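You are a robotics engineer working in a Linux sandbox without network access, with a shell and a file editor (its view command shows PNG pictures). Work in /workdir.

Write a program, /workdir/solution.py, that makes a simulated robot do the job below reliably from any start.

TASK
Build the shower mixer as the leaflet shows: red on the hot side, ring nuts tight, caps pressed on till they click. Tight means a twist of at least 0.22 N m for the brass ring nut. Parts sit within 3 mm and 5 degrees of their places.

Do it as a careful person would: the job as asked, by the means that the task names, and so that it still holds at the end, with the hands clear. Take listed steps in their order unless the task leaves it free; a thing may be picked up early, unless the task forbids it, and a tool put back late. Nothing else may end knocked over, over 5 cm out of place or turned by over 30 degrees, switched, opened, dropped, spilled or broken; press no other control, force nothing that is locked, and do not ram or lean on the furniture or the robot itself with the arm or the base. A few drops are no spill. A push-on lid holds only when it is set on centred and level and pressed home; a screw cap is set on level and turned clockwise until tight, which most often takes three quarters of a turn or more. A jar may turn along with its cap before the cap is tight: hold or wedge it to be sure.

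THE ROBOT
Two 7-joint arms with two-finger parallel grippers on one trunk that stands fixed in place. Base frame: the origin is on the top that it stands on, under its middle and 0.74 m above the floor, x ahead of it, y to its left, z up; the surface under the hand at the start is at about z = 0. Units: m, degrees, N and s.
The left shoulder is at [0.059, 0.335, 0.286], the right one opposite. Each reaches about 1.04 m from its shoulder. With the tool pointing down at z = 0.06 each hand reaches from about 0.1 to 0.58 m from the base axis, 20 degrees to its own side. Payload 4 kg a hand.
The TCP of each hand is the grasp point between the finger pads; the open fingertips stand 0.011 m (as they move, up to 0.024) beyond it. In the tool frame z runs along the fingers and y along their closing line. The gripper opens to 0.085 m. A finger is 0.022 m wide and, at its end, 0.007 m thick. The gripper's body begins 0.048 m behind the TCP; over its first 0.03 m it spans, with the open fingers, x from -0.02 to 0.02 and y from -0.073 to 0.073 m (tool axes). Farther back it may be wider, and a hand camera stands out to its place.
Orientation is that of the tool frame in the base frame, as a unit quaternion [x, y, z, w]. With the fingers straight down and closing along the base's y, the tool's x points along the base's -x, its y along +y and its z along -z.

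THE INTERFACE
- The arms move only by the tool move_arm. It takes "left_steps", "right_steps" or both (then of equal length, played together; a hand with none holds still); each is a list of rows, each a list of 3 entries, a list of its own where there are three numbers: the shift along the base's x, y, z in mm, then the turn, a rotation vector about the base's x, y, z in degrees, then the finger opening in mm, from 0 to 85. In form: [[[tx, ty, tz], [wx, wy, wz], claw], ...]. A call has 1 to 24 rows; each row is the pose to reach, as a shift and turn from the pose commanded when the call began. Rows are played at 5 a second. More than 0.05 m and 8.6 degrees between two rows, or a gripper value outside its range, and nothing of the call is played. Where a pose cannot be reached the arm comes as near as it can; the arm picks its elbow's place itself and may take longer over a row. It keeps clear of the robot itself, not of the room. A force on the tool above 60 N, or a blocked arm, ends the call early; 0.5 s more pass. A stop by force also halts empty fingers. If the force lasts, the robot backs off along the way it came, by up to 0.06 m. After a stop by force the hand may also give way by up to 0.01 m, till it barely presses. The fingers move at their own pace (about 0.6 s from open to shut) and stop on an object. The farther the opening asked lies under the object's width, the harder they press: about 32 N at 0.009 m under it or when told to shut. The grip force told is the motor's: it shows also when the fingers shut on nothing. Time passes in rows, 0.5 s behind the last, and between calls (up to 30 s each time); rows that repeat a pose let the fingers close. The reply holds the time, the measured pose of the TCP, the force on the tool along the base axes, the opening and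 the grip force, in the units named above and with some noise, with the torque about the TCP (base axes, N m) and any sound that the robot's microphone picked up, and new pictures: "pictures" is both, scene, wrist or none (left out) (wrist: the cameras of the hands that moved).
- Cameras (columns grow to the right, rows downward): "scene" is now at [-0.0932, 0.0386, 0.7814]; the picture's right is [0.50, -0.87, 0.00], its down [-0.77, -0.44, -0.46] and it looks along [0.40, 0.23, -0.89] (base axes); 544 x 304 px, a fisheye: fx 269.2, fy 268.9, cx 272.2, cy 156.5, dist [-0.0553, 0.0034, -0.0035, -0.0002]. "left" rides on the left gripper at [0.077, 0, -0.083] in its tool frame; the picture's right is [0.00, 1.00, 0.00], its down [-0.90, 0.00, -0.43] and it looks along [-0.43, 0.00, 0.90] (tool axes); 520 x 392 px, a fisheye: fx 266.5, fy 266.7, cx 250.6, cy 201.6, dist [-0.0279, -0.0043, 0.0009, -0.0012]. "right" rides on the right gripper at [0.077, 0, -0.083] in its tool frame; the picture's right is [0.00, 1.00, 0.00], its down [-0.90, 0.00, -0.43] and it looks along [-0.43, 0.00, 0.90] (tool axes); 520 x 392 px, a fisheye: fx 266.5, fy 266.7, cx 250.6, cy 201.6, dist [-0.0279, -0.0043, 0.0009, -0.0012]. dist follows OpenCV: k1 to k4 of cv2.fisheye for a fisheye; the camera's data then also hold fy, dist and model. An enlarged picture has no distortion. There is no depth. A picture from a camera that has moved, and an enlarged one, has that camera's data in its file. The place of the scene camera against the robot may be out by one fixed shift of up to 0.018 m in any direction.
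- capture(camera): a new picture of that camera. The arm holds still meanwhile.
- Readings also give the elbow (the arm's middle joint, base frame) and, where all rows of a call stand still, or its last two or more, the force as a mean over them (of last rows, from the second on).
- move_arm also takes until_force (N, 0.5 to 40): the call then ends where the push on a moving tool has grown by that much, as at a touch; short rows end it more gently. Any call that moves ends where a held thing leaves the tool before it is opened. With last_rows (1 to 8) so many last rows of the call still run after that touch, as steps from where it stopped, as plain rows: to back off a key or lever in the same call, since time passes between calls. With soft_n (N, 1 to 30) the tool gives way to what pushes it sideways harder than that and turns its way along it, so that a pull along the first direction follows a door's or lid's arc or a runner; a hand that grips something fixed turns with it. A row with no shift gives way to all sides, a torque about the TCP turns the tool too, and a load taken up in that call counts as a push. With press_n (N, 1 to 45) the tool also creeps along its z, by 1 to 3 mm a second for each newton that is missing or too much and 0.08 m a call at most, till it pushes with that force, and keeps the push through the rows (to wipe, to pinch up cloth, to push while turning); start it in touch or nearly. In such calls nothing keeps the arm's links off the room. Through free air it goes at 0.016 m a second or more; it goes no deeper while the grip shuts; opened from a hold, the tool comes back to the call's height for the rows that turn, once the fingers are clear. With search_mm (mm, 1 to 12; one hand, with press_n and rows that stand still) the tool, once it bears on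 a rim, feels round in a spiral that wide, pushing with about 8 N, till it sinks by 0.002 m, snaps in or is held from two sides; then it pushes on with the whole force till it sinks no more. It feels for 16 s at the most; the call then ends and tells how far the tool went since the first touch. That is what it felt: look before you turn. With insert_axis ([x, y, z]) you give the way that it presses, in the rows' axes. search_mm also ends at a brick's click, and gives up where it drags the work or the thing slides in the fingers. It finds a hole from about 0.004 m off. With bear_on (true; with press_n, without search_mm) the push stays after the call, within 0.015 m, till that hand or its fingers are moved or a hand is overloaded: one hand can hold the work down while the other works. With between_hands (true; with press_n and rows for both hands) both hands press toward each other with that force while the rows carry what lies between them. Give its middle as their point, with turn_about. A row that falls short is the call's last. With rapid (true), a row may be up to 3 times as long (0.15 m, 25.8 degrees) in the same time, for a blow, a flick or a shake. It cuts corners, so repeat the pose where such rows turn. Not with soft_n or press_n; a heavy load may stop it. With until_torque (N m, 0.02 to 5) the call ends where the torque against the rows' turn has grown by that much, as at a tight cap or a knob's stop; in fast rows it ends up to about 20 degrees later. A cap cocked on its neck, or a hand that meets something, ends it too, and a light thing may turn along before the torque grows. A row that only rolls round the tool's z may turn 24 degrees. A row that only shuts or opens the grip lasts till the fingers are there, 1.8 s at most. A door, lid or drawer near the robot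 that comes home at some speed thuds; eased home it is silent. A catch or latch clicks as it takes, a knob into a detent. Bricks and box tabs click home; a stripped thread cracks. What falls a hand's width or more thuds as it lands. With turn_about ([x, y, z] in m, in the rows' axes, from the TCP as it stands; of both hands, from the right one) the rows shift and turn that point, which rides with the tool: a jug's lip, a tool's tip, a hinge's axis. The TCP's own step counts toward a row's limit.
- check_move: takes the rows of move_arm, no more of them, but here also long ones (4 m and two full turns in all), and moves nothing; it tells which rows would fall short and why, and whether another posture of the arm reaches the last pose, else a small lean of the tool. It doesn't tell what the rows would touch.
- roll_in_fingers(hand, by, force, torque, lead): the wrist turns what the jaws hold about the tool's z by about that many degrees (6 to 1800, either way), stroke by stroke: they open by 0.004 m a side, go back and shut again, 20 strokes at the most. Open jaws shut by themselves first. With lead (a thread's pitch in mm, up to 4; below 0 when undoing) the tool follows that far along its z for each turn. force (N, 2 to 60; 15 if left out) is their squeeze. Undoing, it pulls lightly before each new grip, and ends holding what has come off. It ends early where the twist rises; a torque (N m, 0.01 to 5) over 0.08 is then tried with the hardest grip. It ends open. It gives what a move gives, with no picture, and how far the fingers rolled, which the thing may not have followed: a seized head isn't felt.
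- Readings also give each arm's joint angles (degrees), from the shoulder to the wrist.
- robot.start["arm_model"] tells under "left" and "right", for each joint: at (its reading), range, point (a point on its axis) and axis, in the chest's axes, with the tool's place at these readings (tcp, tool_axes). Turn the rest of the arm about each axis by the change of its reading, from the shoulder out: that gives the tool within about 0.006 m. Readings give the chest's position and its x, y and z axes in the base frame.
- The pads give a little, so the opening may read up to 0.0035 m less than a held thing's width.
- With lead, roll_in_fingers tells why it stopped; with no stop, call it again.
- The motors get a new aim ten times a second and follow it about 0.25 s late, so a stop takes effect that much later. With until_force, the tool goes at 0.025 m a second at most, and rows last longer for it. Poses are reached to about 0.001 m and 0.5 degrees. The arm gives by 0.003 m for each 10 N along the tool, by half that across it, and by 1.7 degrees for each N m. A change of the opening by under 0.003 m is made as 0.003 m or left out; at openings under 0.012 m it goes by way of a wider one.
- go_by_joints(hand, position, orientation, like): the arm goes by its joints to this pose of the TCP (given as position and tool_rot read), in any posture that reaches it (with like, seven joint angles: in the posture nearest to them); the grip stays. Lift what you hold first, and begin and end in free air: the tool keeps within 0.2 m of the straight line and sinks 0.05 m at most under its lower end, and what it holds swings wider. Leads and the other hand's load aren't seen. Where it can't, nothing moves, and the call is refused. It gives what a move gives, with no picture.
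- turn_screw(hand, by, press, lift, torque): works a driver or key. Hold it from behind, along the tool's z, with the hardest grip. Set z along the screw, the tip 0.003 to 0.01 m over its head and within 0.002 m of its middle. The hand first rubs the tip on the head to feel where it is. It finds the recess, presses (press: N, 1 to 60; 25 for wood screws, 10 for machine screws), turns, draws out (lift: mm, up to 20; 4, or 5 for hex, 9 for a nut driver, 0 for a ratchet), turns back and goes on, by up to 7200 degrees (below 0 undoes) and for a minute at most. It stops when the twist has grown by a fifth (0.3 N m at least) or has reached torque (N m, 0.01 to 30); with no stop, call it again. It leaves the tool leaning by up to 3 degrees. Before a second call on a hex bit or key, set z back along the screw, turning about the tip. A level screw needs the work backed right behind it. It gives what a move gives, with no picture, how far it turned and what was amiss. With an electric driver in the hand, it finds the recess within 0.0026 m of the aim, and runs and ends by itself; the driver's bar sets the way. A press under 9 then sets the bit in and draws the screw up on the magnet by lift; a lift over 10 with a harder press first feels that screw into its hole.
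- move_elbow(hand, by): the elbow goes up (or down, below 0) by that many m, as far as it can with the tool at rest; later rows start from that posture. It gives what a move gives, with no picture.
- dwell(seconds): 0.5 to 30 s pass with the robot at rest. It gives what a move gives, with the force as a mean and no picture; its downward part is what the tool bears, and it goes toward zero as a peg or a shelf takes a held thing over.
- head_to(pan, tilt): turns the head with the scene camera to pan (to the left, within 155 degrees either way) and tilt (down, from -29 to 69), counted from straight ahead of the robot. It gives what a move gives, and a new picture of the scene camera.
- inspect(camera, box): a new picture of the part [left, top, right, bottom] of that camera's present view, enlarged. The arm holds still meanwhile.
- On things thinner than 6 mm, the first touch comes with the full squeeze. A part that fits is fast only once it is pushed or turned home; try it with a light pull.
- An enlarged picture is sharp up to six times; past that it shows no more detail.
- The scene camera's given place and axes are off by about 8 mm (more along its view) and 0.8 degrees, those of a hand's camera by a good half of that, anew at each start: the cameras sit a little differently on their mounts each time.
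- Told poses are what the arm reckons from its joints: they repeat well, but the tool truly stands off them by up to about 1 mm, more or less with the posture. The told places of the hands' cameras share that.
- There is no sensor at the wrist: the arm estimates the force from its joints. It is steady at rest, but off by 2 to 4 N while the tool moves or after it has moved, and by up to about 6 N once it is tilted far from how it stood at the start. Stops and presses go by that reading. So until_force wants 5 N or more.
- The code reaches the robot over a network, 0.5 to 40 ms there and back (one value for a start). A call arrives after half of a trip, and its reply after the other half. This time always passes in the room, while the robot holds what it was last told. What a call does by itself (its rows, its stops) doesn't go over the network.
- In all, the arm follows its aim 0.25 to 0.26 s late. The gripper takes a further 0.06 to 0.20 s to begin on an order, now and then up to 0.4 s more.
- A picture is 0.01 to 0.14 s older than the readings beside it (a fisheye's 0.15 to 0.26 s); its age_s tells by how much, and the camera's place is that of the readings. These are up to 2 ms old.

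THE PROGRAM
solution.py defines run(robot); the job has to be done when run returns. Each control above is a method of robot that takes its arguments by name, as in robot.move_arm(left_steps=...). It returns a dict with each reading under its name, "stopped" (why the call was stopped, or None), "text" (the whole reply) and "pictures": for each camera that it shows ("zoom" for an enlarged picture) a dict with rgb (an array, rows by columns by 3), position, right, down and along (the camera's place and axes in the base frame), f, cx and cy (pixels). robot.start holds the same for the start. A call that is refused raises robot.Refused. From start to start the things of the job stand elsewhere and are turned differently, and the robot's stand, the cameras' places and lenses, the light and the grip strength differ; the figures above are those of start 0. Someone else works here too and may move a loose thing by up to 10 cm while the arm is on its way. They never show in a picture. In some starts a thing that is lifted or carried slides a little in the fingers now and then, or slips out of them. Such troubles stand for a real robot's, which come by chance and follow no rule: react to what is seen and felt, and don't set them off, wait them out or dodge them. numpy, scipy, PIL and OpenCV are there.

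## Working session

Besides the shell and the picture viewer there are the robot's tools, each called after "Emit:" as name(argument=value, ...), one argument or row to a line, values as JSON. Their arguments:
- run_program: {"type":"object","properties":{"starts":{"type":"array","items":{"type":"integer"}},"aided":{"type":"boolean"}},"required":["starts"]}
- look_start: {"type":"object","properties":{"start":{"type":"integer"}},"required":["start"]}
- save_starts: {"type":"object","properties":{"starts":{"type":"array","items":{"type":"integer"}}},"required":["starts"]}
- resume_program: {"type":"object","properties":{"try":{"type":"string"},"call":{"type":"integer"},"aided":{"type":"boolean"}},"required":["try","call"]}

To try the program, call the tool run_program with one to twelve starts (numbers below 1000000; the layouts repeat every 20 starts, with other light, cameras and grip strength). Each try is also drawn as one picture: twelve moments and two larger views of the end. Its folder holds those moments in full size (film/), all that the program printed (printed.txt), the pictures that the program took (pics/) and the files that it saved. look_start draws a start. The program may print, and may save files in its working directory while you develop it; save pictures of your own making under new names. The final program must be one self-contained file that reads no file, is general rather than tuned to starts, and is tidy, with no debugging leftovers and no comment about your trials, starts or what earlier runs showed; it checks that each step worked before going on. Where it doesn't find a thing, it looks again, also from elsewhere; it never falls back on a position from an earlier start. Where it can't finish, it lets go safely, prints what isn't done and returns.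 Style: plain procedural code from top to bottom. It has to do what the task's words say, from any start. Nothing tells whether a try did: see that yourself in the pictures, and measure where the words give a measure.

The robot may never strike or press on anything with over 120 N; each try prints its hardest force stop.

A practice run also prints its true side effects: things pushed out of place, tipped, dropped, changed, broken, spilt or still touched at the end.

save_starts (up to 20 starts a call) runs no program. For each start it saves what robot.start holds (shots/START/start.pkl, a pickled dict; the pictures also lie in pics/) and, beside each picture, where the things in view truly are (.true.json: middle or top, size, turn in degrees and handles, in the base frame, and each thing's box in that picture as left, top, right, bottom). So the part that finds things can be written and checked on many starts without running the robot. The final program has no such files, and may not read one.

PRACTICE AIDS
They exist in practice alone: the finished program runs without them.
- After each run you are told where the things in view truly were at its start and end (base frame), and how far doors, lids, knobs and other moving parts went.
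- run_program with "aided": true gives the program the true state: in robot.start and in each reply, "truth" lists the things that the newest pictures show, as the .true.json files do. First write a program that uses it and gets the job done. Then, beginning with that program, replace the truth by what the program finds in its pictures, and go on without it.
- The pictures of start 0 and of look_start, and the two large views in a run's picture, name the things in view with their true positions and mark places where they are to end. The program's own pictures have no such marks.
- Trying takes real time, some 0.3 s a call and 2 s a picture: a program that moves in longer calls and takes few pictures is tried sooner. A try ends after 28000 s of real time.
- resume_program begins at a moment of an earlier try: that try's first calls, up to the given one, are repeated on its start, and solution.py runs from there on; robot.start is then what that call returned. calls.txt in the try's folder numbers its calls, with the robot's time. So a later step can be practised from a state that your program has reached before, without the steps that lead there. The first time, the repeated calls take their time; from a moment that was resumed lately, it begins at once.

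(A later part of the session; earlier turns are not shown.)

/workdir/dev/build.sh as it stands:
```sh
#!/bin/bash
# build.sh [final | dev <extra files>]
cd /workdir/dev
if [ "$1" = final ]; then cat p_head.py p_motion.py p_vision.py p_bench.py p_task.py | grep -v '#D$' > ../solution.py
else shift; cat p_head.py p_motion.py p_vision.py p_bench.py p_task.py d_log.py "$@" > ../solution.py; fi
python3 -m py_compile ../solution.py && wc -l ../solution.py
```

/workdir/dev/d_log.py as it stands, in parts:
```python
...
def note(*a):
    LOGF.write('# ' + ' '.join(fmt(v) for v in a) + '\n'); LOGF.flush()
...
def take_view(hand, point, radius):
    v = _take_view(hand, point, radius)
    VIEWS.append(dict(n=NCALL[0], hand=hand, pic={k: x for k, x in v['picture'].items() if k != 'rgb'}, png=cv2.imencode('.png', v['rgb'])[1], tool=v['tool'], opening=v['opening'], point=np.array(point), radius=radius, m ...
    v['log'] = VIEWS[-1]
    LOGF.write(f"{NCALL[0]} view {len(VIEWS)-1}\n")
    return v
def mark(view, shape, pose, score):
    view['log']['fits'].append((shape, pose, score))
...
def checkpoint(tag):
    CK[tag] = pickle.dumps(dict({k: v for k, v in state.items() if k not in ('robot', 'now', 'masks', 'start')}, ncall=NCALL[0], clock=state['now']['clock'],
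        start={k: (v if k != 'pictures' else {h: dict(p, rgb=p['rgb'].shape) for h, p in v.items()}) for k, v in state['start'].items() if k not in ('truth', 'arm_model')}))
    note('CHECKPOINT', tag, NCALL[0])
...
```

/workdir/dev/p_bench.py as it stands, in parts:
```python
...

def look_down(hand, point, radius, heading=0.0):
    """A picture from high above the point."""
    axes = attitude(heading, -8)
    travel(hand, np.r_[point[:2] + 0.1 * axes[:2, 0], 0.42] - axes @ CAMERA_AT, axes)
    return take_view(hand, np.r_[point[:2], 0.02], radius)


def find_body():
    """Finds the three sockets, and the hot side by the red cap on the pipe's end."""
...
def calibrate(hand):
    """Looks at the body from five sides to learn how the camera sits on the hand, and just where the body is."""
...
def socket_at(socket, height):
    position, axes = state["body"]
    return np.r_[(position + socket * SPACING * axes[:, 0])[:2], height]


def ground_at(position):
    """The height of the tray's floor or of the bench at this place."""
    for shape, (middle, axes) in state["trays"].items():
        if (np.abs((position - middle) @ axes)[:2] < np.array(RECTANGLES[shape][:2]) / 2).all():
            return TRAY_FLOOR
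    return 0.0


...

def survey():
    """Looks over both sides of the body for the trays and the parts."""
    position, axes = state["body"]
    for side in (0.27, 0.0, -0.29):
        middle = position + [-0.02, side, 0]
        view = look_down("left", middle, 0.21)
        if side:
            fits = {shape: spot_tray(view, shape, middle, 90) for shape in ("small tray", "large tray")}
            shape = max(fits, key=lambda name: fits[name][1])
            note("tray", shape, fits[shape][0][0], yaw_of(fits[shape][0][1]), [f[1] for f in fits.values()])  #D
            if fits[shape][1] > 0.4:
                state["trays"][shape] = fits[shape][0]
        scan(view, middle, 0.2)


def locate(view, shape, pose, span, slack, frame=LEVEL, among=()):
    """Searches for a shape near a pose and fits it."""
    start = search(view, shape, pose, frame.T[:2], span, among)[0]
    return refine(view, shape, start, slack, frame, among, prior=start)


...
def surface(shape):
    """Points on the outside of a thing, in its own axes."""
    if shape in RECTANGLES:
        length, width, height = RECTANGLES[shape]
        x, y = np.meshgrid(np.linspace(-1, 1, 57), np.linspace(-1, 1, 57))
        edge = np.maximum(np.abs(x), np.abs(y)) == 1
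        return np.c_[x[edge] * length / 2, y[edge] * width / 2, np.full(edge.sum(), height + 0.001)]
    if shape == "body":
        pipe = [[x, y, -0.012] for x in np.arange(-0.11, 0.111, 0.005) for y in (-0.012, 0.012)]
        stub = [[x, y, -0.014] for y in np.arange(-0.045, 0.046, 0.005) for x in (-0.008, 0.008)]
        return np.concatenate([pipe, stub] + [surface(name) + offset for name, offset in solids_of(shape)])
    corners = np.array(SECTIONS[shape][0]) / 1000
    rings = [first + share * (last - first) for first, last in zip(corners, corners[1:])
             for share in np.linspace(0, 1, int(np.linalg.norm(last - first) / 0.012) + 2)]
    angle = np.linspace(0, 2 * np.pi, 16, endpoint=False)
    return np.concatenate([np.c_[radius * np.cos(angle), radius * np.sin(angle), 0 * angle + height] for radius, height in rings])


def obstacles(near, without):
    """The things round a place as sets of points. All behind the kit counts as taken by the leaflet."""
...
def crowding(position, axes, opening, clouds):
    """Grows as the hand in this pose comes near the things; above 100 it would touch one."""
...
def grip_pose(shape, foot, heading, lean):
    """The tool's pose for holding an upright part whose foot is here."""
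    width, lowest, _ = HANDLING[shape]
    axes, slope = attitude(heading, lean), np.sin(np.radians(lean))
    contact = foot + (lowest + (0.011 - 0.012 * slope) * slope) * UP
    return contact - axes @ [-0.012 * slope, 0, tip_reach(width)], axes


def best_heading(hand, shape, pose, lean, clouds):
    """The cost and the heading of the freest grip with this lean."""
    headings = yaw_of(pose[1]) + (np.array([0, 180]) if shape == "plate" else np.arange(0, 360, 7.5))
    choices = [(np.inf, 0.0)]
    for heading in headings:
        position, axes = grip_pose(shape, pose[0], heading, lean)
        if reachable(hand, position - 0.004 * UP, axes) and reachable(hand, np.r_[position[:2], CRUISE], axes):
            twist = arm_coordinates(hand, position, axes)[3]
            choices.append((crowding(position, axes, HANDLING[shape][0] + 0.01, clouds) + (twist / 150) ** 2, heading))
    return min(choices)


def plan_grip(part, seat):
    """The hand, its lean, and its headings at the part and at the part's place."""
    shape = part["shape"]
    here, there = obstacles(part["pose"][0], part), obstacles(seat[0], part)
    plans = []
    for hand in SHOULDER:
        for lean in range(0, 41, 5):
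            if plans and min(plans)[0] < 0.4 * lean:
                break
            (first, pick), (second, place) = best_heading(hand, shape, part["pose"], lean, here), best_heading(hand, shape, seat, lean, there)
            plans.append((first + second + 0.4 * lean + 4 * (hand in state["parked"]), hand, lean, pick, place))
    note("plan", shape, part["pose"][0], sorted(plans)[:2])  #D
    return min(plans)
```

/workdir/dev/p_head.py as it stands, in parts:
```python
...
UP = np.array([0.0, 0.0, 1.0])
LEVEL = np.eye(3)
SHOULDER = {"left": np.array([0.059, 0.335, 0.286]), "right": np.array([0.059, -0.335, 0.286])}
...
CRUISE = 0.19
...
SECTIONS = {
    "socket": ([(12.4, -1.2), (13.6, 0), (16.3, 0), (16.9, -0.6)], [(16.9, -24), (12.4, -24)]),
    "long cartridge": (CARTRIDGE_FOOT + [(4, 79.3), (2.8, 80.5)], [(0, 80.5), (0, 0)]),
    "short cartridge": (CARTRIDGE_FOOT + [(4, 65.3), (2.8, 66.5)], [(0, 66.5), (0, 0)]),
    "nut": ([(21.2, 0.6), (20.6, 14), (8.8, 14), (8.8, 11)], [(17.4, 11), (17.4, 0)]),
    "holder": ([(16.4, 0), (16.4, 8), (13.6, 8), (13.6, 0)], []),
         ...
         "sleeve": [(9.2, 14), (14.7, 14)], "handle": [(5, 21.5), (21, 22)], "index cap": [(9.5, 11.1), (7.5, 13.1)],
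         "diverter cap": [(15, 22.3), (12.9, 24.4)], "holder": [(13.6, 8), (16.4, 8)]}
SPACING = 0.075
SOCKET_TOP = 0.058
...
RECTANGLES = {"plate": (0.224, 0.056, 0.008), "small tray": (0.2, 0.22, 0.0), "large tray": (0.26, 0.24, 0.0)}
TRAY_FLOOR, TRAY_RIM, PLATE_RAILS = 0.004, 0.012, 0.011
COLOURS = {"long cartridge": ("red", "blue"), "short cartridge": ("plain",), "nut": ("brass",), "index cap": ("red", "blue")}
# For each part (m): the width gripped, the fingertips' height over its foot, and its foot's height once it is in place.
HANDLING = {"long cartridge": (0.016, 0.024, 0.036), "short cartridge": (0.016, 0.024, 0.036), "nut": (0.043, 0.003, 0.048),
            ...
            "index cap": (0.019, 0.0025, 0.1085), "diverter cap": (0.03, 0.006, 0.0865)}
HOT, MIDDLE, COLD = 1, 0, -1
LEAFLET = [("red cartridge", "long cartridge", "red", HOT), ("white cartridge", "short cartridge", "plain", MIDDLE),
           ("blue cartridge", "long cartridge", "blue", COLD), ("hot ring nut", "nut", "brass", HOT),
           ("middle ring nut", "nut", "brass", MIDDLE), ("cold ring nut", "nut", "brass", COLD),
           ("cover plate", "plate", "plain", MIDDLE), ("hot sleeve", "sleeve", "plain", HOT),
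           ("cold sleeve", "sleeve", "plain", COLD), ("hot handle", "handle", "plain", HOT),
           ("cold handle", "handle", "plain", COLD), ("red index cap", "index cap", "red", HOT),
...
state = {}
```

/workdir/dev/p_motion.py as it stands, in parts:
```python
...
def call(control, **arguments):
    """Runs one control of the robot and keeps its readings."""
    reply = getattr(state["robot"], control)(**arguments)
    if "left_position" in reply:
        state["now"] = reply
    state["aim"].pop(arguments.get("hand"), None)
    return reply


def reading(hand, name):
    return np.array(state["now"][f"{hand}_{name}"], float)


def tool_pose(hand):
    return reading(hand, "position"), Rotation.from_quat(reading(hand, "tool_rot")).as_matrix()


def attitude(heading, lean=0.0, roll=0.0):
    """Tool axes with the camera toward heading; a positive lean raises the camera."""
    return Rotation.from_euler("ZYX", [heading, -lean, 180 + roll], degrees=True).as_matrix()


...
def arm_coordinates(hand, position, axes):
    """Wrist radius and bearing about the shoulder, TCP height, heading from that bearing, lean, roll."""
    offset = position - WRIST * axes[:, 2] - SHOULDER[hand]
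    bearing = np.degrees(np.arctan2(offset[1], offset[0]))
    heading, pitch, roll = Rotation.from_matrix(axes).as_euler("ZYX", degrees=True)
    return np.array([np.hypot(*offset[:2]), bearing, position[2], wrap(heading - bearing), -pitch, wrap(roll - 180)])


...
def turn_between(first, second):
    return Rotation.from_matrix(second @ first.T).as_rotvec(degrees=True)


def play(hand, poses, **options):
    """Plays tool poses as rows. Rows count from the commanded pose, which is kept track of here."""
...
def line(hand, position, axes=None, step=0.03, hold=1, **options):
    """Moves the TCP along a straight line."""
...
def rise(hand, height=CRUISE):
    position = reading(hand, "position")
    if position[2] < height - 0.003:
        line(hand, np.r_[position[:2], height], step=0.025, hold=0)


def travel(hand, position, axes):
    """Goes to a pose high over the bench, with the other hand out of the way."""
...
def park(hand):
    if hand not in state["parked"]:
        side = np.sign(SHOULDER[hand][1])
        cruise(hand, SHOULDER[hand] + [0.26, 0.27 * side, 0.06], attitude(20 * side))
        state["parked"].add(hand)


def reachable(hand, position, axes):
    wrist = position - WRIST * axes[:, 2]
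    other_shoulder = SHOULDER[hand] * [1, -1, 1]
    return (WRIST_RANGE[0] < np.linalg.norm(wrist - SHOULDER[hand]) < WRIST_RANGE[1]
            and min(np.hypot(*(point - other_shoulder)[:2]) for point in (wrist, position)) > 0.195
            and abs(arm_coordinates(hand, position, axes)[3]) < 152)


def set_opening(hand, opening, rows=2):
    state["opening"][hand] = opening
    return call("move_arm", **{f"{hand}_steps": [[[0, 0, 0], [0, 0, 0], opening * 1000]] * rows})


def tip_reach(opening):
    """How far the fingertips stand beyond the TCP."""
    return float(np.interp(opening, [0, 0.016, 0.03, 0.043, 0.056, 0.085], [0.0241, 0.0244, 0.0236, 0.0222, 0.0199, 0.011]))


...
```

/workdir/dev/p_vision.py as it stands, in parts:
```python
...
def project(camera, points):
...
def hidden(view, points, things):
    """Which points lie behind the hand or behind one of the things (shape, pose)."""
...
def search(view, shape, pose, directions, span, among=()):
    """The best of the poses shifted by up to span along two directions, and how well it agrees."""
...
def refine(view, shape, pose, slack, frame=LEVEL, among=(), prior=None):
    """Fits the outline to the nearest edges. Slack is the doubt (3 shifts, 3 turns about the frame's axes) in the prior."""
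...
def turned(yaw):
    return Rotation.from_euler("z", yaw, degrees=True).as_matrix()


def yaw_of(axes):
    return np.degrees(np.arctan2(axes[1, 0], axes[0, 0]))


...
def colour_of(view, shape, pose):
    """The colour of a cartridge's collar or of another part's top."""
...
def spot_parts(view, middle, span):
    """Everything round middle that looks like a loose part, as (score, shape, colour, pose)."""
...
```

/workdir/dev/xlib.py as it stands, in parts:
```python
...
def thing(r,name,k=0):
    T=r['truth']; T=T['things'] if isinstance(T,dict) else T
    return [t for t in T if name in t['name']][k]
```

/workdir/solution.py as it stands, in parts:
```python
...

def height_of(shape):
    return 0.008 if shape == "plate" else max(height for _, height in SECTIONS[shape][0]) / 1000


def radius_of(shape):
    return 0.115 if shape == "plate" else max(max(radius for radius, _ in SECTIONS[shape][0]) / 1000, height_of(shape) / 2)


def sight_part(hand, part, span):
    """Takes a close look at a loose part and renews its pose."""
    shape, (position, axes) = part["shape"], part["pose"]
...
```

```bash
cd /workdir
python3 - <<'E'
h=open('dev/p_head.py').read()
h=h.replace(', "holder": [(13.6, 8), (16.4, 8)]}','}')
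a=h.index('# For each part (m)'); b=h.index('HOT, MIDDLE')
h=h[:a]+'''# For each part (m): the width gripped, the fingertips' height over its foot, and the height of its foot
# where it first comes to rest on the mixer and where it is home.
HANDLING = {"long cartridge": (0.016, 0.024, 0.053, 0.036), "short cartridge": (0.016, 0.024, 0.053, 0.036),
            "nut": (0.043, 0.003, 0.0528, 0.048), "plate": (0.056, -0.002, 0.0623, 0.0623),
            "sleeve": (0.03, 0.003, 0.0708, 0.0708), "handle": (0.043, 0.006, 0.0865, 0.0865),
            "index cap": (0.019, 0.0025, 0.1099, 0.1087), "diverter cap": (0.03, 0.006, 0.0879, 0.0867)}
NUT_TORQUE, NUT_PITCH = 0.45, 1.6
'''+h[b:]
open('dev/p_head.py','w').write(h)

m=open('dev/p_motion.py').read()
m=m.replace('''    state["aim"].pop(arguments.get("hand"), None)
''','''    state["aim"].pop(arguments.get("hand"), None)
    state["clicked"] |= "snap" in reply["text"] or "click" in reply["text"]
''')
open('dev/p_motion.py','w').write(m)

b=open('dev/p_bench.py').read()
a=b.index('def ground_at'); c=b.index('def survey')
b=b[:a]+'''def tray_at(position):
    for shape, (middle, axes) in state["trays"].items():
        if (np.abs((position - middle) @ axes)[:2] < np.array(RECTANGLES[shape][:2]) / 2).all():
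            return shape
    return None


def scan(view, middle, span):
    """Renews the list of loose parts round middle from one picture."""
    found = []
    for score, shape, colour, (position, axes) in sorted(spot_parts(view, middle, span), key=lambda part: -part[0]):
        along, across, _ = (position - state["body"][0]) @ state["body"][1]
        on_body = abs(along) < 0.125 and abs(across) < 0.03
        a_holder = shape in ("sleeve", "diverter cap") and tray_at(position) == "small tray"
        if score < 0.75 or colour not in COLOURS.get(shape, ("plain",)) or on_body or a_holder:
            continue
        if shape != "plate":
            ground = TRAY_FLOOR if tray_at(position) else 0.0
            ray = position + height_of(shape) / 2 * UP - view["origin"]
            position = position + ray * (ground - position[2]) / ray[2]
        part = {"shape": shape, "colour": colour, "pose": (position, axes), "score": score}
        if not any(overlap(part, other) for other in found):
            found.append(part)
    for old in state["loose"]:
        spot = old["pose"][0][None] + 0.015 * UP
        pixel = project(view, spot)[0]
        in_view = (np.abs(spot[0] - middle)[:2] < span - 0.04).all() and (pixel > 50).all() and \\
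            (pixel < np.array(view["rgb"].shape[1::-1]) - 50).all() and not hidden(view, spot, state["built"])[0]
        if not in_view and not any(overlap(old, part) for part in found):
            found.append(old)
    state["loose"] = found
    note("scan", *[f"{p['colour'][:2]}.{p['shape'][:6]}{(p['pose'][0] * 1000).round().astype(int).tolist()}{p['score']:.2f}" for p in found])  #D


def overlap(first, second):
    """Whether two finds claim the same room."""
    first, second = sorted((first, second), key=lambda part: part["shape"] != "plate")
    offset = (second["pose"][0] - first["pose"][0]) @ first["pose"][1]
    if first["shape"] == "plate":
        return abs(offset[0]) < 0.112 and abs(offset[1]) < 0.028
    return np.hypot(*offset[:2]) < 0.02


'''+b[c:]
b=b.replace('''        return np.c_[x[edge] * length / 2, y[edge] * width / 2, np.full(edge.sum(), height + 0.001)]
''','''        points = [np.c_[x[edge] * length / 2, y[edge] * width / 2, np.full(edge.sum(), height + 0.001)]]
        if shape == "small tray":
            points += [surface("holder") + [x, -0.07, -0.007] for x in (-0.06, 0, 0.06)]
        if shape == "large tray":
            points.append([[x, y, 0] for x in (-0.042, -0.035, 0.035, 0.042) for y in np.linspace(-0.108, -0.032, 20)])
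        return np.concatenate(points)
''')
b=b.replace("width, lowest, _ = HANDLING[shape]","width, lowest = HANDLING[shape][:2]")
a=b.index('def best_heading')
b=b[:a]+'''def best_heading(hand, shape, pose, lean, clouds):
    """The cost and the heading of the freest grip with this lean. Grips that failed at this place cost more."""
    headings = yaw_of(pose[1]) + (np.array([0, 180]) if shape == "plate" else np.arange(0, 360, 7.5))
    failed = [heading for who, place, heading in state["failed"] if who == hand and np.hypot(*(place - pose[0])[:2]) < 0.01]
    choices = [(np.inf, 0.0)]
    for heading in headings:
        position, axes = grip_pose(shape, pose[0], heading, lean)
        if reachable(hand, position - 0.004 * UP, axes) and reachable(hand, np.r_[position[:2], CRUISE], axes):
            cost = crowding(position, axes, HANDLING[shape][0] + 0.01, clouds)
            cost += (arm_coordinates(hand, position, axes)[3] / 150) ** 2
            cost += sum(5 + 40 * np.cos(np.radians(heading - other)) ** 8 for other in failed)
            choices.append((cost, heading))
    return min(choices)


def plan_grip(part, seat, leans=range(0, 41, 5)):
    """The cost, the hand, its lean, and its headings at the part and at the part's place."""
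    shape = part["shape"]
    here, there = obstacles(part["pose"][0], part), obstacles(seat[0], part)
    plans = []
    for hand in SHOULDER:
        for lean in leans:
            if plans and min(plans)[0] < 0.4 * lean:
                break
            first, pick_heading = best_heading(hand, shape, part["pose"], lean, here)
            second, place_heading = best_heading(hand, shape, seat, lean, there)
            plans.append((first + second + 0.4 * lean + 4 * (hand in state["parked"]), hand, lean, pick_heading, place_heading))
    note("plan", shape, part["pose"][0], sorted(plans)[:2])  #D
    return min(plans)
'''
b=b.replace('''def look_down(''','''def height_of(shape):
    return 0.008 if shape == "plate" else max(height for _, height in SECTIONS[shape][0]) / 1000


def radius_of(shape):
    """How far a part reaches from its middle."""
    return 0.115 if shape == "plate" else max(max(radius for radius, _ in SECTIONS[shape][0]) / 1000, height_of(shape) / 2)


def look_down(''')
open('dev/p_bench.py','w').write(b)
E
cat > dev/p_task.py <<'E'


# ---------------------------------------------------------------- fetching a part

def mixer():
    """All that stands of the mixer, as things that hide others."""
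    return [("body", state["body"]), *state["built"]]


def sight_part(hand, part, span):
    """Takes a close look at a part and renews its pose."""
    shape, pose = part["shape"], part["pose"]
    view = take_view(hand, pose[0] + height_of(shape) / 2 * UP, radius_of(shape) + span + 0.008)
    pose, score = locate(view, shape, pose, span, (0.002, 0.002, 0.0007, 0, 0, 2 * (shape == "plate")), among=mixer())
    mark(view, shape, pose, score)  #D
    note("sight", shape, pose[0] * 1000, (pose[0] - part["pose"][0]) * 1000, score)  #D
    if score < 0.5 or (shape in COLOURS and colour_of(view, shape, pose) != part["colour"]):
        return False
    part["pose"] = pose
    return True


def pick(hand, part, heading, lean):
    """Grips a part, looking again on the way down. Gives the part's pose in the tool's axes, or None."""
    shape = part["shape"]
    width, lowest = HANDLING[shape][:2]
    turn = heading - yaw_of(part["pose"][1])
    above = height_of(shape) - lowest + 0.01

    def aim(height):
        position, axes = grip_pose(shape, part["pose"][0], yaw_of(part["pose"][1]) + turn, lean)
        return position + height * UP, axes

    state["opening"][hand] = width + 0.01
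    if travel(hand, *aim(CRUISE - aim(0)[0][2])):
        if not sight_part(hand, part, 0.012):
            return None
        line(hand, *aim(above))
        if not sight_part(hand, part, 0.004):
            return None
        line(hand, *aim(0), step=0.005, until_force=7)
        if np.linalg.norm(reading(hand, "position") - aim(0)[0]) < 0.002:
            set_opening(hand, max(width - 0.012, 0))
            if abs(reading(hand, "width") - width + 0.001) < 0.003:
                position, axes = tool_pose(hand)
                return (part["pose"][0] - position) @ axes * [1, 0, 1], axes.T @ part["pose"][1]
            set_opening(hand, width + 0.01)
    state["failed"].append((hand, part["pose"][0], heading))
    return None


def holding(hand):
    return reading(hand, "grasp_force") > 5 and reading(hand, "width") > state["opening"][hand] + 0.003


def held_pose(hand, grip):
    position, axes = tool_pose(hand)
    return position + axes @ grip[0], axes @ grip[1]


def tool_for(grip, pose):
    """The tool's pose that gives the held part this pose."""
    axes = pose[1] @ grip[1].T
    return pose[0] - axes @ grip[0], axes


def sight_held(hand, view, shape, grip):
    """Measures how a part sits in the fingers; it may have slid or swivelled there."""
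    position, axes = tool_pose(hand)
    foot, part_axes = held_pose(hand, grip)
    slack = (0.002, 0.001, 0.002, 1, 4, 1.0 * (shape == "plate"))
    pose, score = locate(view, shape, (foot, part_axes), 0.004, slack, axes)
    if score < 0.62:
        contact = position + tip_reach(HANDLING[shape][0]) * axes[:, 2]
        tries = []
        for slide in (-0.004, 0, 0.004, 0.008, 0.012):
            for swivel in (-20, -10, 0, 10, 20):
                turn = Rotation.from_rotvec(swivel * axes[:, 1], degrees=True).as_matrix()
                guess = (contact + turn @ (foot - contact) + slide * axes[:, 2], turn @ part_axes)
                tries.append(search(view, shape, guess, axes.T[:2], 0.012))
        tries = [refine(view, shape, guess, slack, axes) for guess, _ in sorted(tries, key=lambda fit: -fit[1])[:4]]
        pose, score = max(tries + [(pose, score)], key=lambda fit: fit[1])
    mark(view, shape, pose, score)  #D
    note("held", shape, ((pose[0] - position) @ axes - grip[0]) * 1000, turn_between(part_axes, pose[1]) @ axes, score)  #D
    return ((pose[0] - position) @ axes, axes.T @ pose[1]) if score > 0.4 else grip


def find_part(shape, colour):
    """The loose parts of this kind; looks over the bench again if none is known."""
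    for heading in (None, 0, 70, -70):
        if heading is not None:
            survey(heading)
        parts = [part for part in state["loose"] if (part["shape"], part["colour"]) == (shape, colour)]
        if parts:
            break
    return parts


def forget(part):
    state["loose"] = [other for other in state["loose"] if other is not part]


def look_round(point):
    scan(look_down("left", point, 0.17), np.r_[point[:2], 0], 0.16)


# ---------------------------------------------------------------- putting a part on

def offer(hand, shape, socket, grip, heading, lean):
    """Sights the held part and its place in one picture, then lowers it. Gives its grip once it rests there, or None."""
    rest, home = HANDLING[shape][2:]
    base = "socket" if "cartridge" in shape else "short cartridge" if socket == MIDDLE else "long cartridge"
    base_pose = (socket_at(socket, SOCKET_TOP if base == "socket" else HANDLING[base][3]), LEVEL)
    top = base_pose[0][2] + height_of("long cartridge" if shape == "plate" else base)
    others = [thing for thing in mixer() if np.linalg.norm(thing[1][0] - base_pose[0]) > 0.003]
    upright = turned(heading + yaw_of(attitude(0, lean) @ grip[1]))
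    aside = np.zeros(3) if base == "socket" else [-0.05, 0, 0] if shape == "plate" else turned(heading) @ [-0.03, 0, 0]
    if shape == "plate":
        upright = turned(yaw_of(state["body"][1]) + 180 * round((yaw_of(upright) - yaw_of(state["body"][1])) / 180))
    position, axes = tool_for(grip, (np.r_[base_pose[0][:2], top + 0.025] + aside, upright))
    if not travel(hand, np.r_[position[:2], CRUISE], axes):
        state["failed"].append((hand, base_pose[0], heading))
        return None
    for attempt in range(4):
        line(hand, *tool_for(grip, (np.r_[base_pose[0][:2], top + 0.016] + aside, upright)))
        if not holding(hand):
            return None
        view = take_view(hand, np.r_[base_pose[0][:2], top + 0.01] + np.divide(aside, 2), radius_of(shape) + 0.022)
        grip = sight_held(hand, view, shape, grip)
        found, score = locate(view, base, base_pose, 0.004, (0.001, 0.001, 0.0002, 0, 0, 0), among=others + [(shape, held_pose(hand, grip))])
        mark(view, base, found, score)  #D
        note("target", (found[0] - base_pose[0]) * 1000, score)  #D
        spot = (found if score > 0.45 else base_pose)[0][:2]
        line(hand, *tool_for(grip, (np.r_[spot, top + 0.007], upright)))
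        depth = rest + 0.002 if "cap" in shape else rest - 0.003
        line(hand, *tool_for(grip, (np.r_[spot, depth], upright)), step=0.004, until_force=7)
        note("foot", held_pose(hand, grip)[0] * 1000)  #D
        if holding(hand) and held_pose(hand, grip)[0][2] > rest + 0.0028:
            play(hand, [tool_pose(hand)] * 10, press_n=10, search_mm=3, insert_axis=[0, 0, -1])
            note("foot", held_pose(hand, grip)[0] * 1000)  #D
        if not holding(hand):
            return None
        if held_pose(hand, grip)[0][2] < rest + 0.0028:
            return grip
        rise(hand, reading(hand, "position")[2] + top + 0.016 - held_pose(hand, grip)[0][2])
    state["failed"].append((hand, base_pose[0], heading))
    return None


def let_go(hand):
    set_opening(hand, min(reading(hand, "width") + 0.012, 0.085))
    rise(hand, 0.17)


def put_back(hand, part, grip, heading, lean):
    """Stands the held part where it came from."""
    position, axes = tool_for(grip, (part["pose"][0], turned(yaw_of(attitude(heading, lean) @ grip[1]))))
    if travel(hand, np.r_[position[:2], CRUISE], axes):
        line(hand, position + 0.025 * UP, axes)
        line(hand, position - 0.004 * UP, axes, step=0.004, until_force=7)
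        let_go(hand)


def push_cartridge(hand, shape, grip):
    """Pushes a held cartridge past its seal, as hard as it needs, down to the socket's floor."""
    for force in (22, 24, 30, 34, 40, 45, 45):
        play(hand, [tool_pose(hand)] * 12, press_n=force, insert_axis=[0, 0, -1])
        note("foot", held_pose(hand, grip)[0] * 1000)  #D
        if held_pose(hand, grip)[0][2] < HANDLING[shape][3] + 0.0007:
            return True
    return False


def push_cap(hand, forces):
    """Presses down harder and harder until a click is heard."""
    for force in forces:
        if not state["clicked"]:
            play(hand, [tool_pose(hand)] * 8, press_n=force, insert_axis=[0, 0, -1])
    return state["clicked"]


def press_cap(part):
    """Presses a cap that rests on its stem with the tips of the shut fingers."""
    shape = part["shape"]
    _, hand, _, heading, _ = plan_grip(part, part["pose"], [0])
    axes = attitude(heading)
    state["opening"][hand] = 0.05
    if not (travel(hand, np.r_[part["pose"][0][:2], CRUISE], axes) and sight_part(hand, part, 0.004)):
        return False
    set_opening(hand, 0.0)
    line(hand, part["pose"][0] + (height_of(shape) + tip_reach(0) + 0.004) * UP, axes)
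    push_cap(hand, (15, 26, 34, 40, 45, 45))
    rise(hand)
    set_opening(hand, 0.05)
    return state["clicked"]


def tighten(hand):
    """Screws the held nut down until the twist has risen to the torque wanted."""
    for _ in range(4):
        reply = call("roll_in_fingers", hand=hand, by=1200, lead=NUT_PITCH, torque=NUT_TORQUE, force=20)
        if "torque asked" in reply["text"]:
            return True
    return False


def on_mixer(hand, shape, socket):
    """The pose of such a part on this socket, if the hand's camera sees one there."""
    rest, home = HANDLING[shape][2:]
    view = take_view(hand, socket_at(socket, home + height_of(shape) / 2), radius_of(shape) + 0.015)
    fits = [locate(view, shape, (socket_at(socket, height), state["body"][1]), 0.004, (0.002, 0.002, 0.003, 1, 1, 0.5), among=mixer())
            for height in np.arange(home, rest + 0.001, 0.004)]
    pose, score = max(fits, key=lambda fit: fit[1])
    mark(view, shape, pose, score)  #D
    note("check", (pose[0] - socket_at(socket, home)) * 1000, turn_between(state["body"][1], pose[1]), score)  #D
    return pose if score > 0.5 and np.hypot(*(pose[0] - socket_at(socket, 0))[:2]) < 0.004 else None


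def install(shape, colour, socket):
    """Fetches a part, puts it on, makes it fast and checks it."""
    rest, home = HANDLING[shape][2:]
    seat = (socket_at(socket, home), state["body"][1])
    pose = None
    for attempt in range(10):
        fast = False
        state["clicked"] = False
        if pose is None:
            plans = [(plan_grip(part, seat), part) for part in find_part(shape, colour)]
            if not plans:
                return False
            (cost, hand, lean, heading, place_heading), part = min(plans, key=lambda plan: plan[0][0])
            grip = pick(hand, part, heading, lean) if np.isfinite(cost) else None
            forget(part)
            if grip is None:
                look_round(part["pose"][0])
                continue
            resting = offer(hand, shape, socket, grip, place_heading, lean)
            if resting is None and holding(hand):
                put_back(hand, part, grip, heading, lean)
                look_round(part["pose"][0])
                continue
            if resting is None:
                state["opening"][hand] = 0.05
                travel(hand, np.r_[seat[0][:2], CRUISE], attitude(place_heading, lean))
            elif "cartridge" in shape:
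                fast = push_cartridge(hand, shape, resting)
            elif "cap" in shape:
                fast = push_cap(hand, (14, 24))
            elif shape == "nut":
                fast = lean == 0 and tighten(hand)
            else:
                fast = True
        else:
            part = {"shape": shape, "colour": colour, "pose": (pose[0], seat[1])}
            if "cap" in shape:
                fast = press_cap(part)
                hand = next(hand for hand in SHOULDER if hand not in state["parked"])
            else:
                _, hand, lean, heading, _ = plan_grip(part, seat, [0] if shape == "nut" else range(0, 41, 5))
                grip = pick(hand, part, heading, lean)
                if grip is not None:
                    fast = tighten(hand) if shape == "nut" else push_cartridge(hand, shape, grip)
        let_go(hand)
        pose = on_mixer(hand, shape, socket)
        if pose is not None and (fast or rest == home) and pose[0][2] < home + 0.0028:
            state["built"].append((shape, seat))
            return True
    return False


def begin(robot):
    state.update(robot=robot, start=robot.start, now=robot.start, parked=set(), aim={}, clicked=False, trays={}, loose=[],
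                 built=[], failed=[], mount={hand: np.zeros(6) for hand in SHOULDER},
                 grey={hand: np.ones(3) for hand in SHOULDER}, opening={hand: 0.085 for hand in SHOULDER})


def build():
    while len(state["built"]) < len(LEAFLET):
        checkpoint(f"s{len(state['built'])}")  #D
        if not install(*LEAFLET[len(state["built"])][1:]):
            break
    for hand in SHOULDER:
        park(hand)
    undone = [step[0] for step in LEAFLET[len(state["built"]):]]
    print("Not done: " + ", ".join(undone) if undone else "The mixer is built.")


def run(robot):
    begin(robot)
    find_body()
    calibrate("right")
    calibrate("left")
    survey(0)
    build()
E
python3 - <<'E'
b=open('/workdir/dev/p_bench.py').read()
b=b.replace('def survey():','def survey(heading):').replace('view = look_down("left", middle, 0.21)','view = look_down("left", middle, 0.21, heading)')
open('/workdir/dev/p_bench.py','w').write(b)
E
dev/build.sh dev
```

```text
1109 ../solution.py
```

Emit:
run_program(
  starts=[20,31,33],
)

```text
start 20: the program ran to its end; ended at 815 s after 333 calls; force stops 0; side effects: none; picture: runs/020_start20/film.png
truly, at the start (base frame, m): red mixer cartridge middle [0.349, 0.42, 0.044], turned 75.0 degrees; white mixer cartridge middle [0.403, 0.429, 0.033], turned -80.0 degrees; blue mixer cartridge middle [0.35, 0.54, 0.044], turned -90.0 degrees; chrome cover plate middle [0.357, -0.073, 0.015], turned -93.0 degrees; chrome sleeve middle [0.288, 0.0, 0.011], turned -93.0 degrees; black fluted handle middle [0.22, 0.008, 0.015], turned -93.0 degrees; chrome sleeve middle [0.285, -0.07, 0.011], turned -93.0 degrees; black fluted handle middle [0.216, -0.072, 0.015], turned -93.0 degrees; brass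 ring nut middle [0.278, 0.547, 0.011], turned -90.0 degrees; brass ring nut middle [0.301, 0.479, 0.011], turned 91.0 degrees; brass ring nut middle [0.278, 0.412, 0.011], turned -90.0 degrees; red index cap middle [0.212, 0.445, 0.011], turned -90.0 degrees; blue index cap middle [0.212, 0.515, 0.011], turned -90.0 degrees; chrome diverter cap middle [0.243, -0.148, 0.016], turned -93.0 degrees; teal beach shorts middle [0.534, 0.64, 0.034], its own corners (two of the hem, then the upper outer ends) [[0.489, 0.651, 0.001], [0.497, 0.522, 0.001], [0.602, 0.522, 0.006], [0.627, 0.671, 0.002]], the middle of its top edge [0.554, 0.565, 0.001], 18% lying open; cartridge tray middle [0.28, 0.48, 0.006], turned -90.0 degrees
truly, at the end (base frame, m): red mixer cartridge middle [0.311, 0.295, 0.076], turned 23.0 degrees; white mixer cartridge middle [0.311, 0.22, 0.069], turned 70.0 degrees; blue mixer cartridge middle [0.311, 0.145, 0.076], turned -173.0 degrees; chrome cover plate middle [0.31, 0.22, 0.066], turned -90.0 degrees; chrome sleeve middle [0.311, 0.295, 0.078], turned -47.0 degrees; black fluted handle middle [0.31, 0.145, 0.098], turned -85.0 degrees; chrome sleeve middle [0.311, 0.145, 0.078], turned -93.0 degrees; black fluted handle middle [0.311, 0.295, 0.097], turned -70.0 degrees; brass ring nut middle [0.31, 0.295, 0.055], turned 82.0 degrees; brass ring nut middle [0.31, 0.22, 0.055], turned -3.0 degrees; brass ring nut middle [0.31, 0.145, 0.055], turned -108.0 degrees; red index cap middle [0.311, 0.295, 0.115], turned 143.0 degrees; blue index cap middle [0.311, 0.145, 0.115], turned 60.0 degrees; chrome diverter cap middle [0.311, 0.22, 0.099], turned -71.0 degrees; cartridge tray middle [0.28, 0.48, 0.006], turned -90.0 degrees; teal beach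 shorts middle [0.534, 0.64, 0.034], its own corners (two of the hem, then the upper outer ends) [[0.489, 0.651, 0.001], [0.497, 0.522, 0.001], [0.602, 0.522, 0.006], [0.627, 0.671, 0.002]], the middle of its top edge [0.554, 0.565, 0.001], 18% lying open
The mixer is built.

start 31: the program ran to its end; ended at 979 s after 407 calls; force stops 0; side effects: child tee was pushed out of place; mixer index0 is still touched; picture: runs/020_start31/film.png
truly, at the start (base frame, m): red mixer cartridge middle [0.342, 0.299, 0.04], turned -46.0 degrees; white mixer cartridge middle [0.3, 0.37, 0.037], turned -90.0 degrees; blue mixer cartridge middle [0.3, 0.49, 0.044], turned -90.0 degrees; chrome cover plate middle [0.3, -0.12, 0.015], turned -90.0 degrees; chrome sleeve middle [0.351, 0.026, 0.007], turned 104.0 degrees; black fluted handle middle [0.16, -0.045, 0.015], turned -90.0 degrees; chrome sleeve middle [0.228, -0.12, 0.011], turned -90.0 degrees; black fluted handle middle [0.16, -0.125, 0.015], turned -90.0 degrees; brass ring nut middle [0.228, 0.497, 0.011], turned -90.0 degrees; brass ring nut middle [0.228, 0.43, 0.011], turned -90.0 degrees; brass ring nut middle [0.228, 0.362, 0.011], turned -90.0 degrees; red index cap middle [0.162, 0.395, 0.011], turned -90.0 degrees; blue index cap middle [0.162, 0.465, 0.011], turned -90.0 degrees; chrome diverter cap middle [0.19, -0.2, 0.016], turned -90.0 degrees; teal beach shorts middle [0.484, 0.591, 0.034], its own corners (two of the hem, then the upper outer ends) [[0.439, 0.601, 0.001], [0.447, 0.472, 0.001], [0.552, 0.472, 0.006], [0.577, 0.621, 0.002]], the middle of its top edge [0.504, 0.515, 0.001], 18% lying open; shower mixer leaflet middle [0.49, 0.188, 0.133], turned -88.0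 degrees
truly, at the end (base frame, m): red mixer cartridge middle [0.26, 0.244, 0.076], turned -128.0 degrees; white mixer cartridge middle [0.26, 0.169, 0.069], turned -150.0 degrees; blue mixer cartridge middle [0.26, 0.094, 0.076], turned -173.0 degrees; chrome cover plate middle [0.26, 0.17, 0.066], turned -90.0 degrees; chrome sleeve middle [0.26, 0.095, 0.078], turned 67.0 degrees; black fluted handle middle [0.26, 0.244, 0.097], turned -52.0 degrees; chrome sleeve middle [0.261, 0.245, 0.078], turned -90.0 degrees; black fluted handle middle [0.26, 0.094, 0.097], turned 150.0 degrees; brass ring nut middle [0.26, 0.244, 0.055], turned 58.0 degrees; brass ring nut middle [0.26, 0.169, 0.055], turned 158.0 degrees; brass ring nut middle [0.26, 0.094, 0.055], turned -132.0 degrees; red index cap middle [0.313, 0.603, 0.324], turned -6.0 degrees; blue index cap middle [0.162, 0.465, 0.011], turned -90.0 degrees; chrome diverter cap middle [0.187, -0.203, 0.016], turned -89.0 degrees; teal beach shorts middle [0.484, 0.591, 0.034], its own corners (two of the hem, then the upper outer ends) [[0.439, 0.601, 0.001], [0.447, 0.472, 0.001], [0.552, 0.472, 0.006], [0.577, 0.621, 0.002]], the middle of its top edge [0.504, 0.515, 0.001], 18% lying open; cartridge tray middle [0.23, 0.43, 0.006], turned -90.0 degrees
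Not done: red index cap, blue index cap, diverter cap

start 33: the program ran to its end; ended at 914 s after 393 calls; force stops 0; side effects: none; picture: runs/020_start33/film.png
truly, at the start (base frame, m): red mixer cartridge middle [0.404, 0.401, 0.04], turned 133.0 degrees; white mixer cartridge middle [0.284, 0.306, 0.037], turned -41.0 degrees; blue mixer cartridge middle [0.35, 0.44, 0.044], turned -90.0 degrees; chrome cover plate middle [0.36, -0.171, 0.015], turned -92.0 degrees; chrome sleeve middle [0.291, -0.098, 0.011], turned -92.0 degrees; black fluted handle middle [0.224, -0.09, 0.015], turned -92.0 degrees; chrome sleeve middle [0.288, -0.168, 0.011], turned -92.0 degrees; black fluted handle middle [0.22, -0.17, 0.015], turned -92.0 degrees; brass ring nut middle [0.278, 0.448, 0.011], turned -90.0 degrees; brass ring nut middle [0.278, 0.38, 0.011], turned -90.0 degrees; brass ring nut middle [0.395, 0.251, 0.007], turned -90.0 degrees; red index cap middle [0.212, 0.345, 0.011], turned -90.0 degrees; blue index cap middle [0.212, 0.415, 0.011], turned -90.0 degrees; chrome diverter cap middle [0.247, -0.246, 0.016], turned -92.0 degrees; shower mixer body middle [0.31, 0.12, 0.029], turned -90.0 degrees; shower mixer leaflet middle [0.552, 0.138, 0.133], turned -91.0 degrees
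truly, at the end (base frame, m): red mixer cartridge middle [0.311, 0.194, 0.076], turned -55.0 degrees; white mixer cartridge middle [0.311, 0.12, 0.069], turned 37.0 degrees; blue mixer cartridge middle [0.311, 0.045, 0.076], turned -158.0 degrees; chrome cover plate middle [0.311, 0.12, 0.066], turned -90.0 degrees; chrome sleeve middle [0.311, 0.045, 0.078], turned -14.0 degrees; black fluted handle middle [0.311, 0.044, 0.098], turned -103.0 degrees; chrome sleeve middle [0.311, 0.194, 0.078], turned -93.0 degrees; black fluted handle middle [0.312, 0.194, 0.097], turned -100.0 degrees; brass ring nut middle [0.311, 0.12, 0.055], turned -89.0 degrees; brass ring nut middle [0.311, 0.195, 0.055], turned 41.0 degrees; brass ring nut middle [0.31, 0.045, 0.055], turned -175.0 degrees; red index cap middle [0.311, 0.194, 0.115], turned 157.0 degrees; blue index cap middle [0.311, 0.045, 0.115], turned 64.0 degrees; chrome diverter cap middle [0.311, 0.12, 0.099], turned -71.0 degrees; teal beach shorts middle [0.534, 0.541, 0.034], its own corners (two of the hem, then the upper outer ends) [[0.488, 0.551, 0.001], [0.497, 0.422, 0.001], [0.601, 0.423, 0.006], [0.627, 0.571, 0.002]], the middle of its top edge [0.554, 0.465, 0.001], 18% lying open; cartridge tray middle [0.28, 0.38, 0.006], turned -90.0 degrees
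The mixer is built.
```

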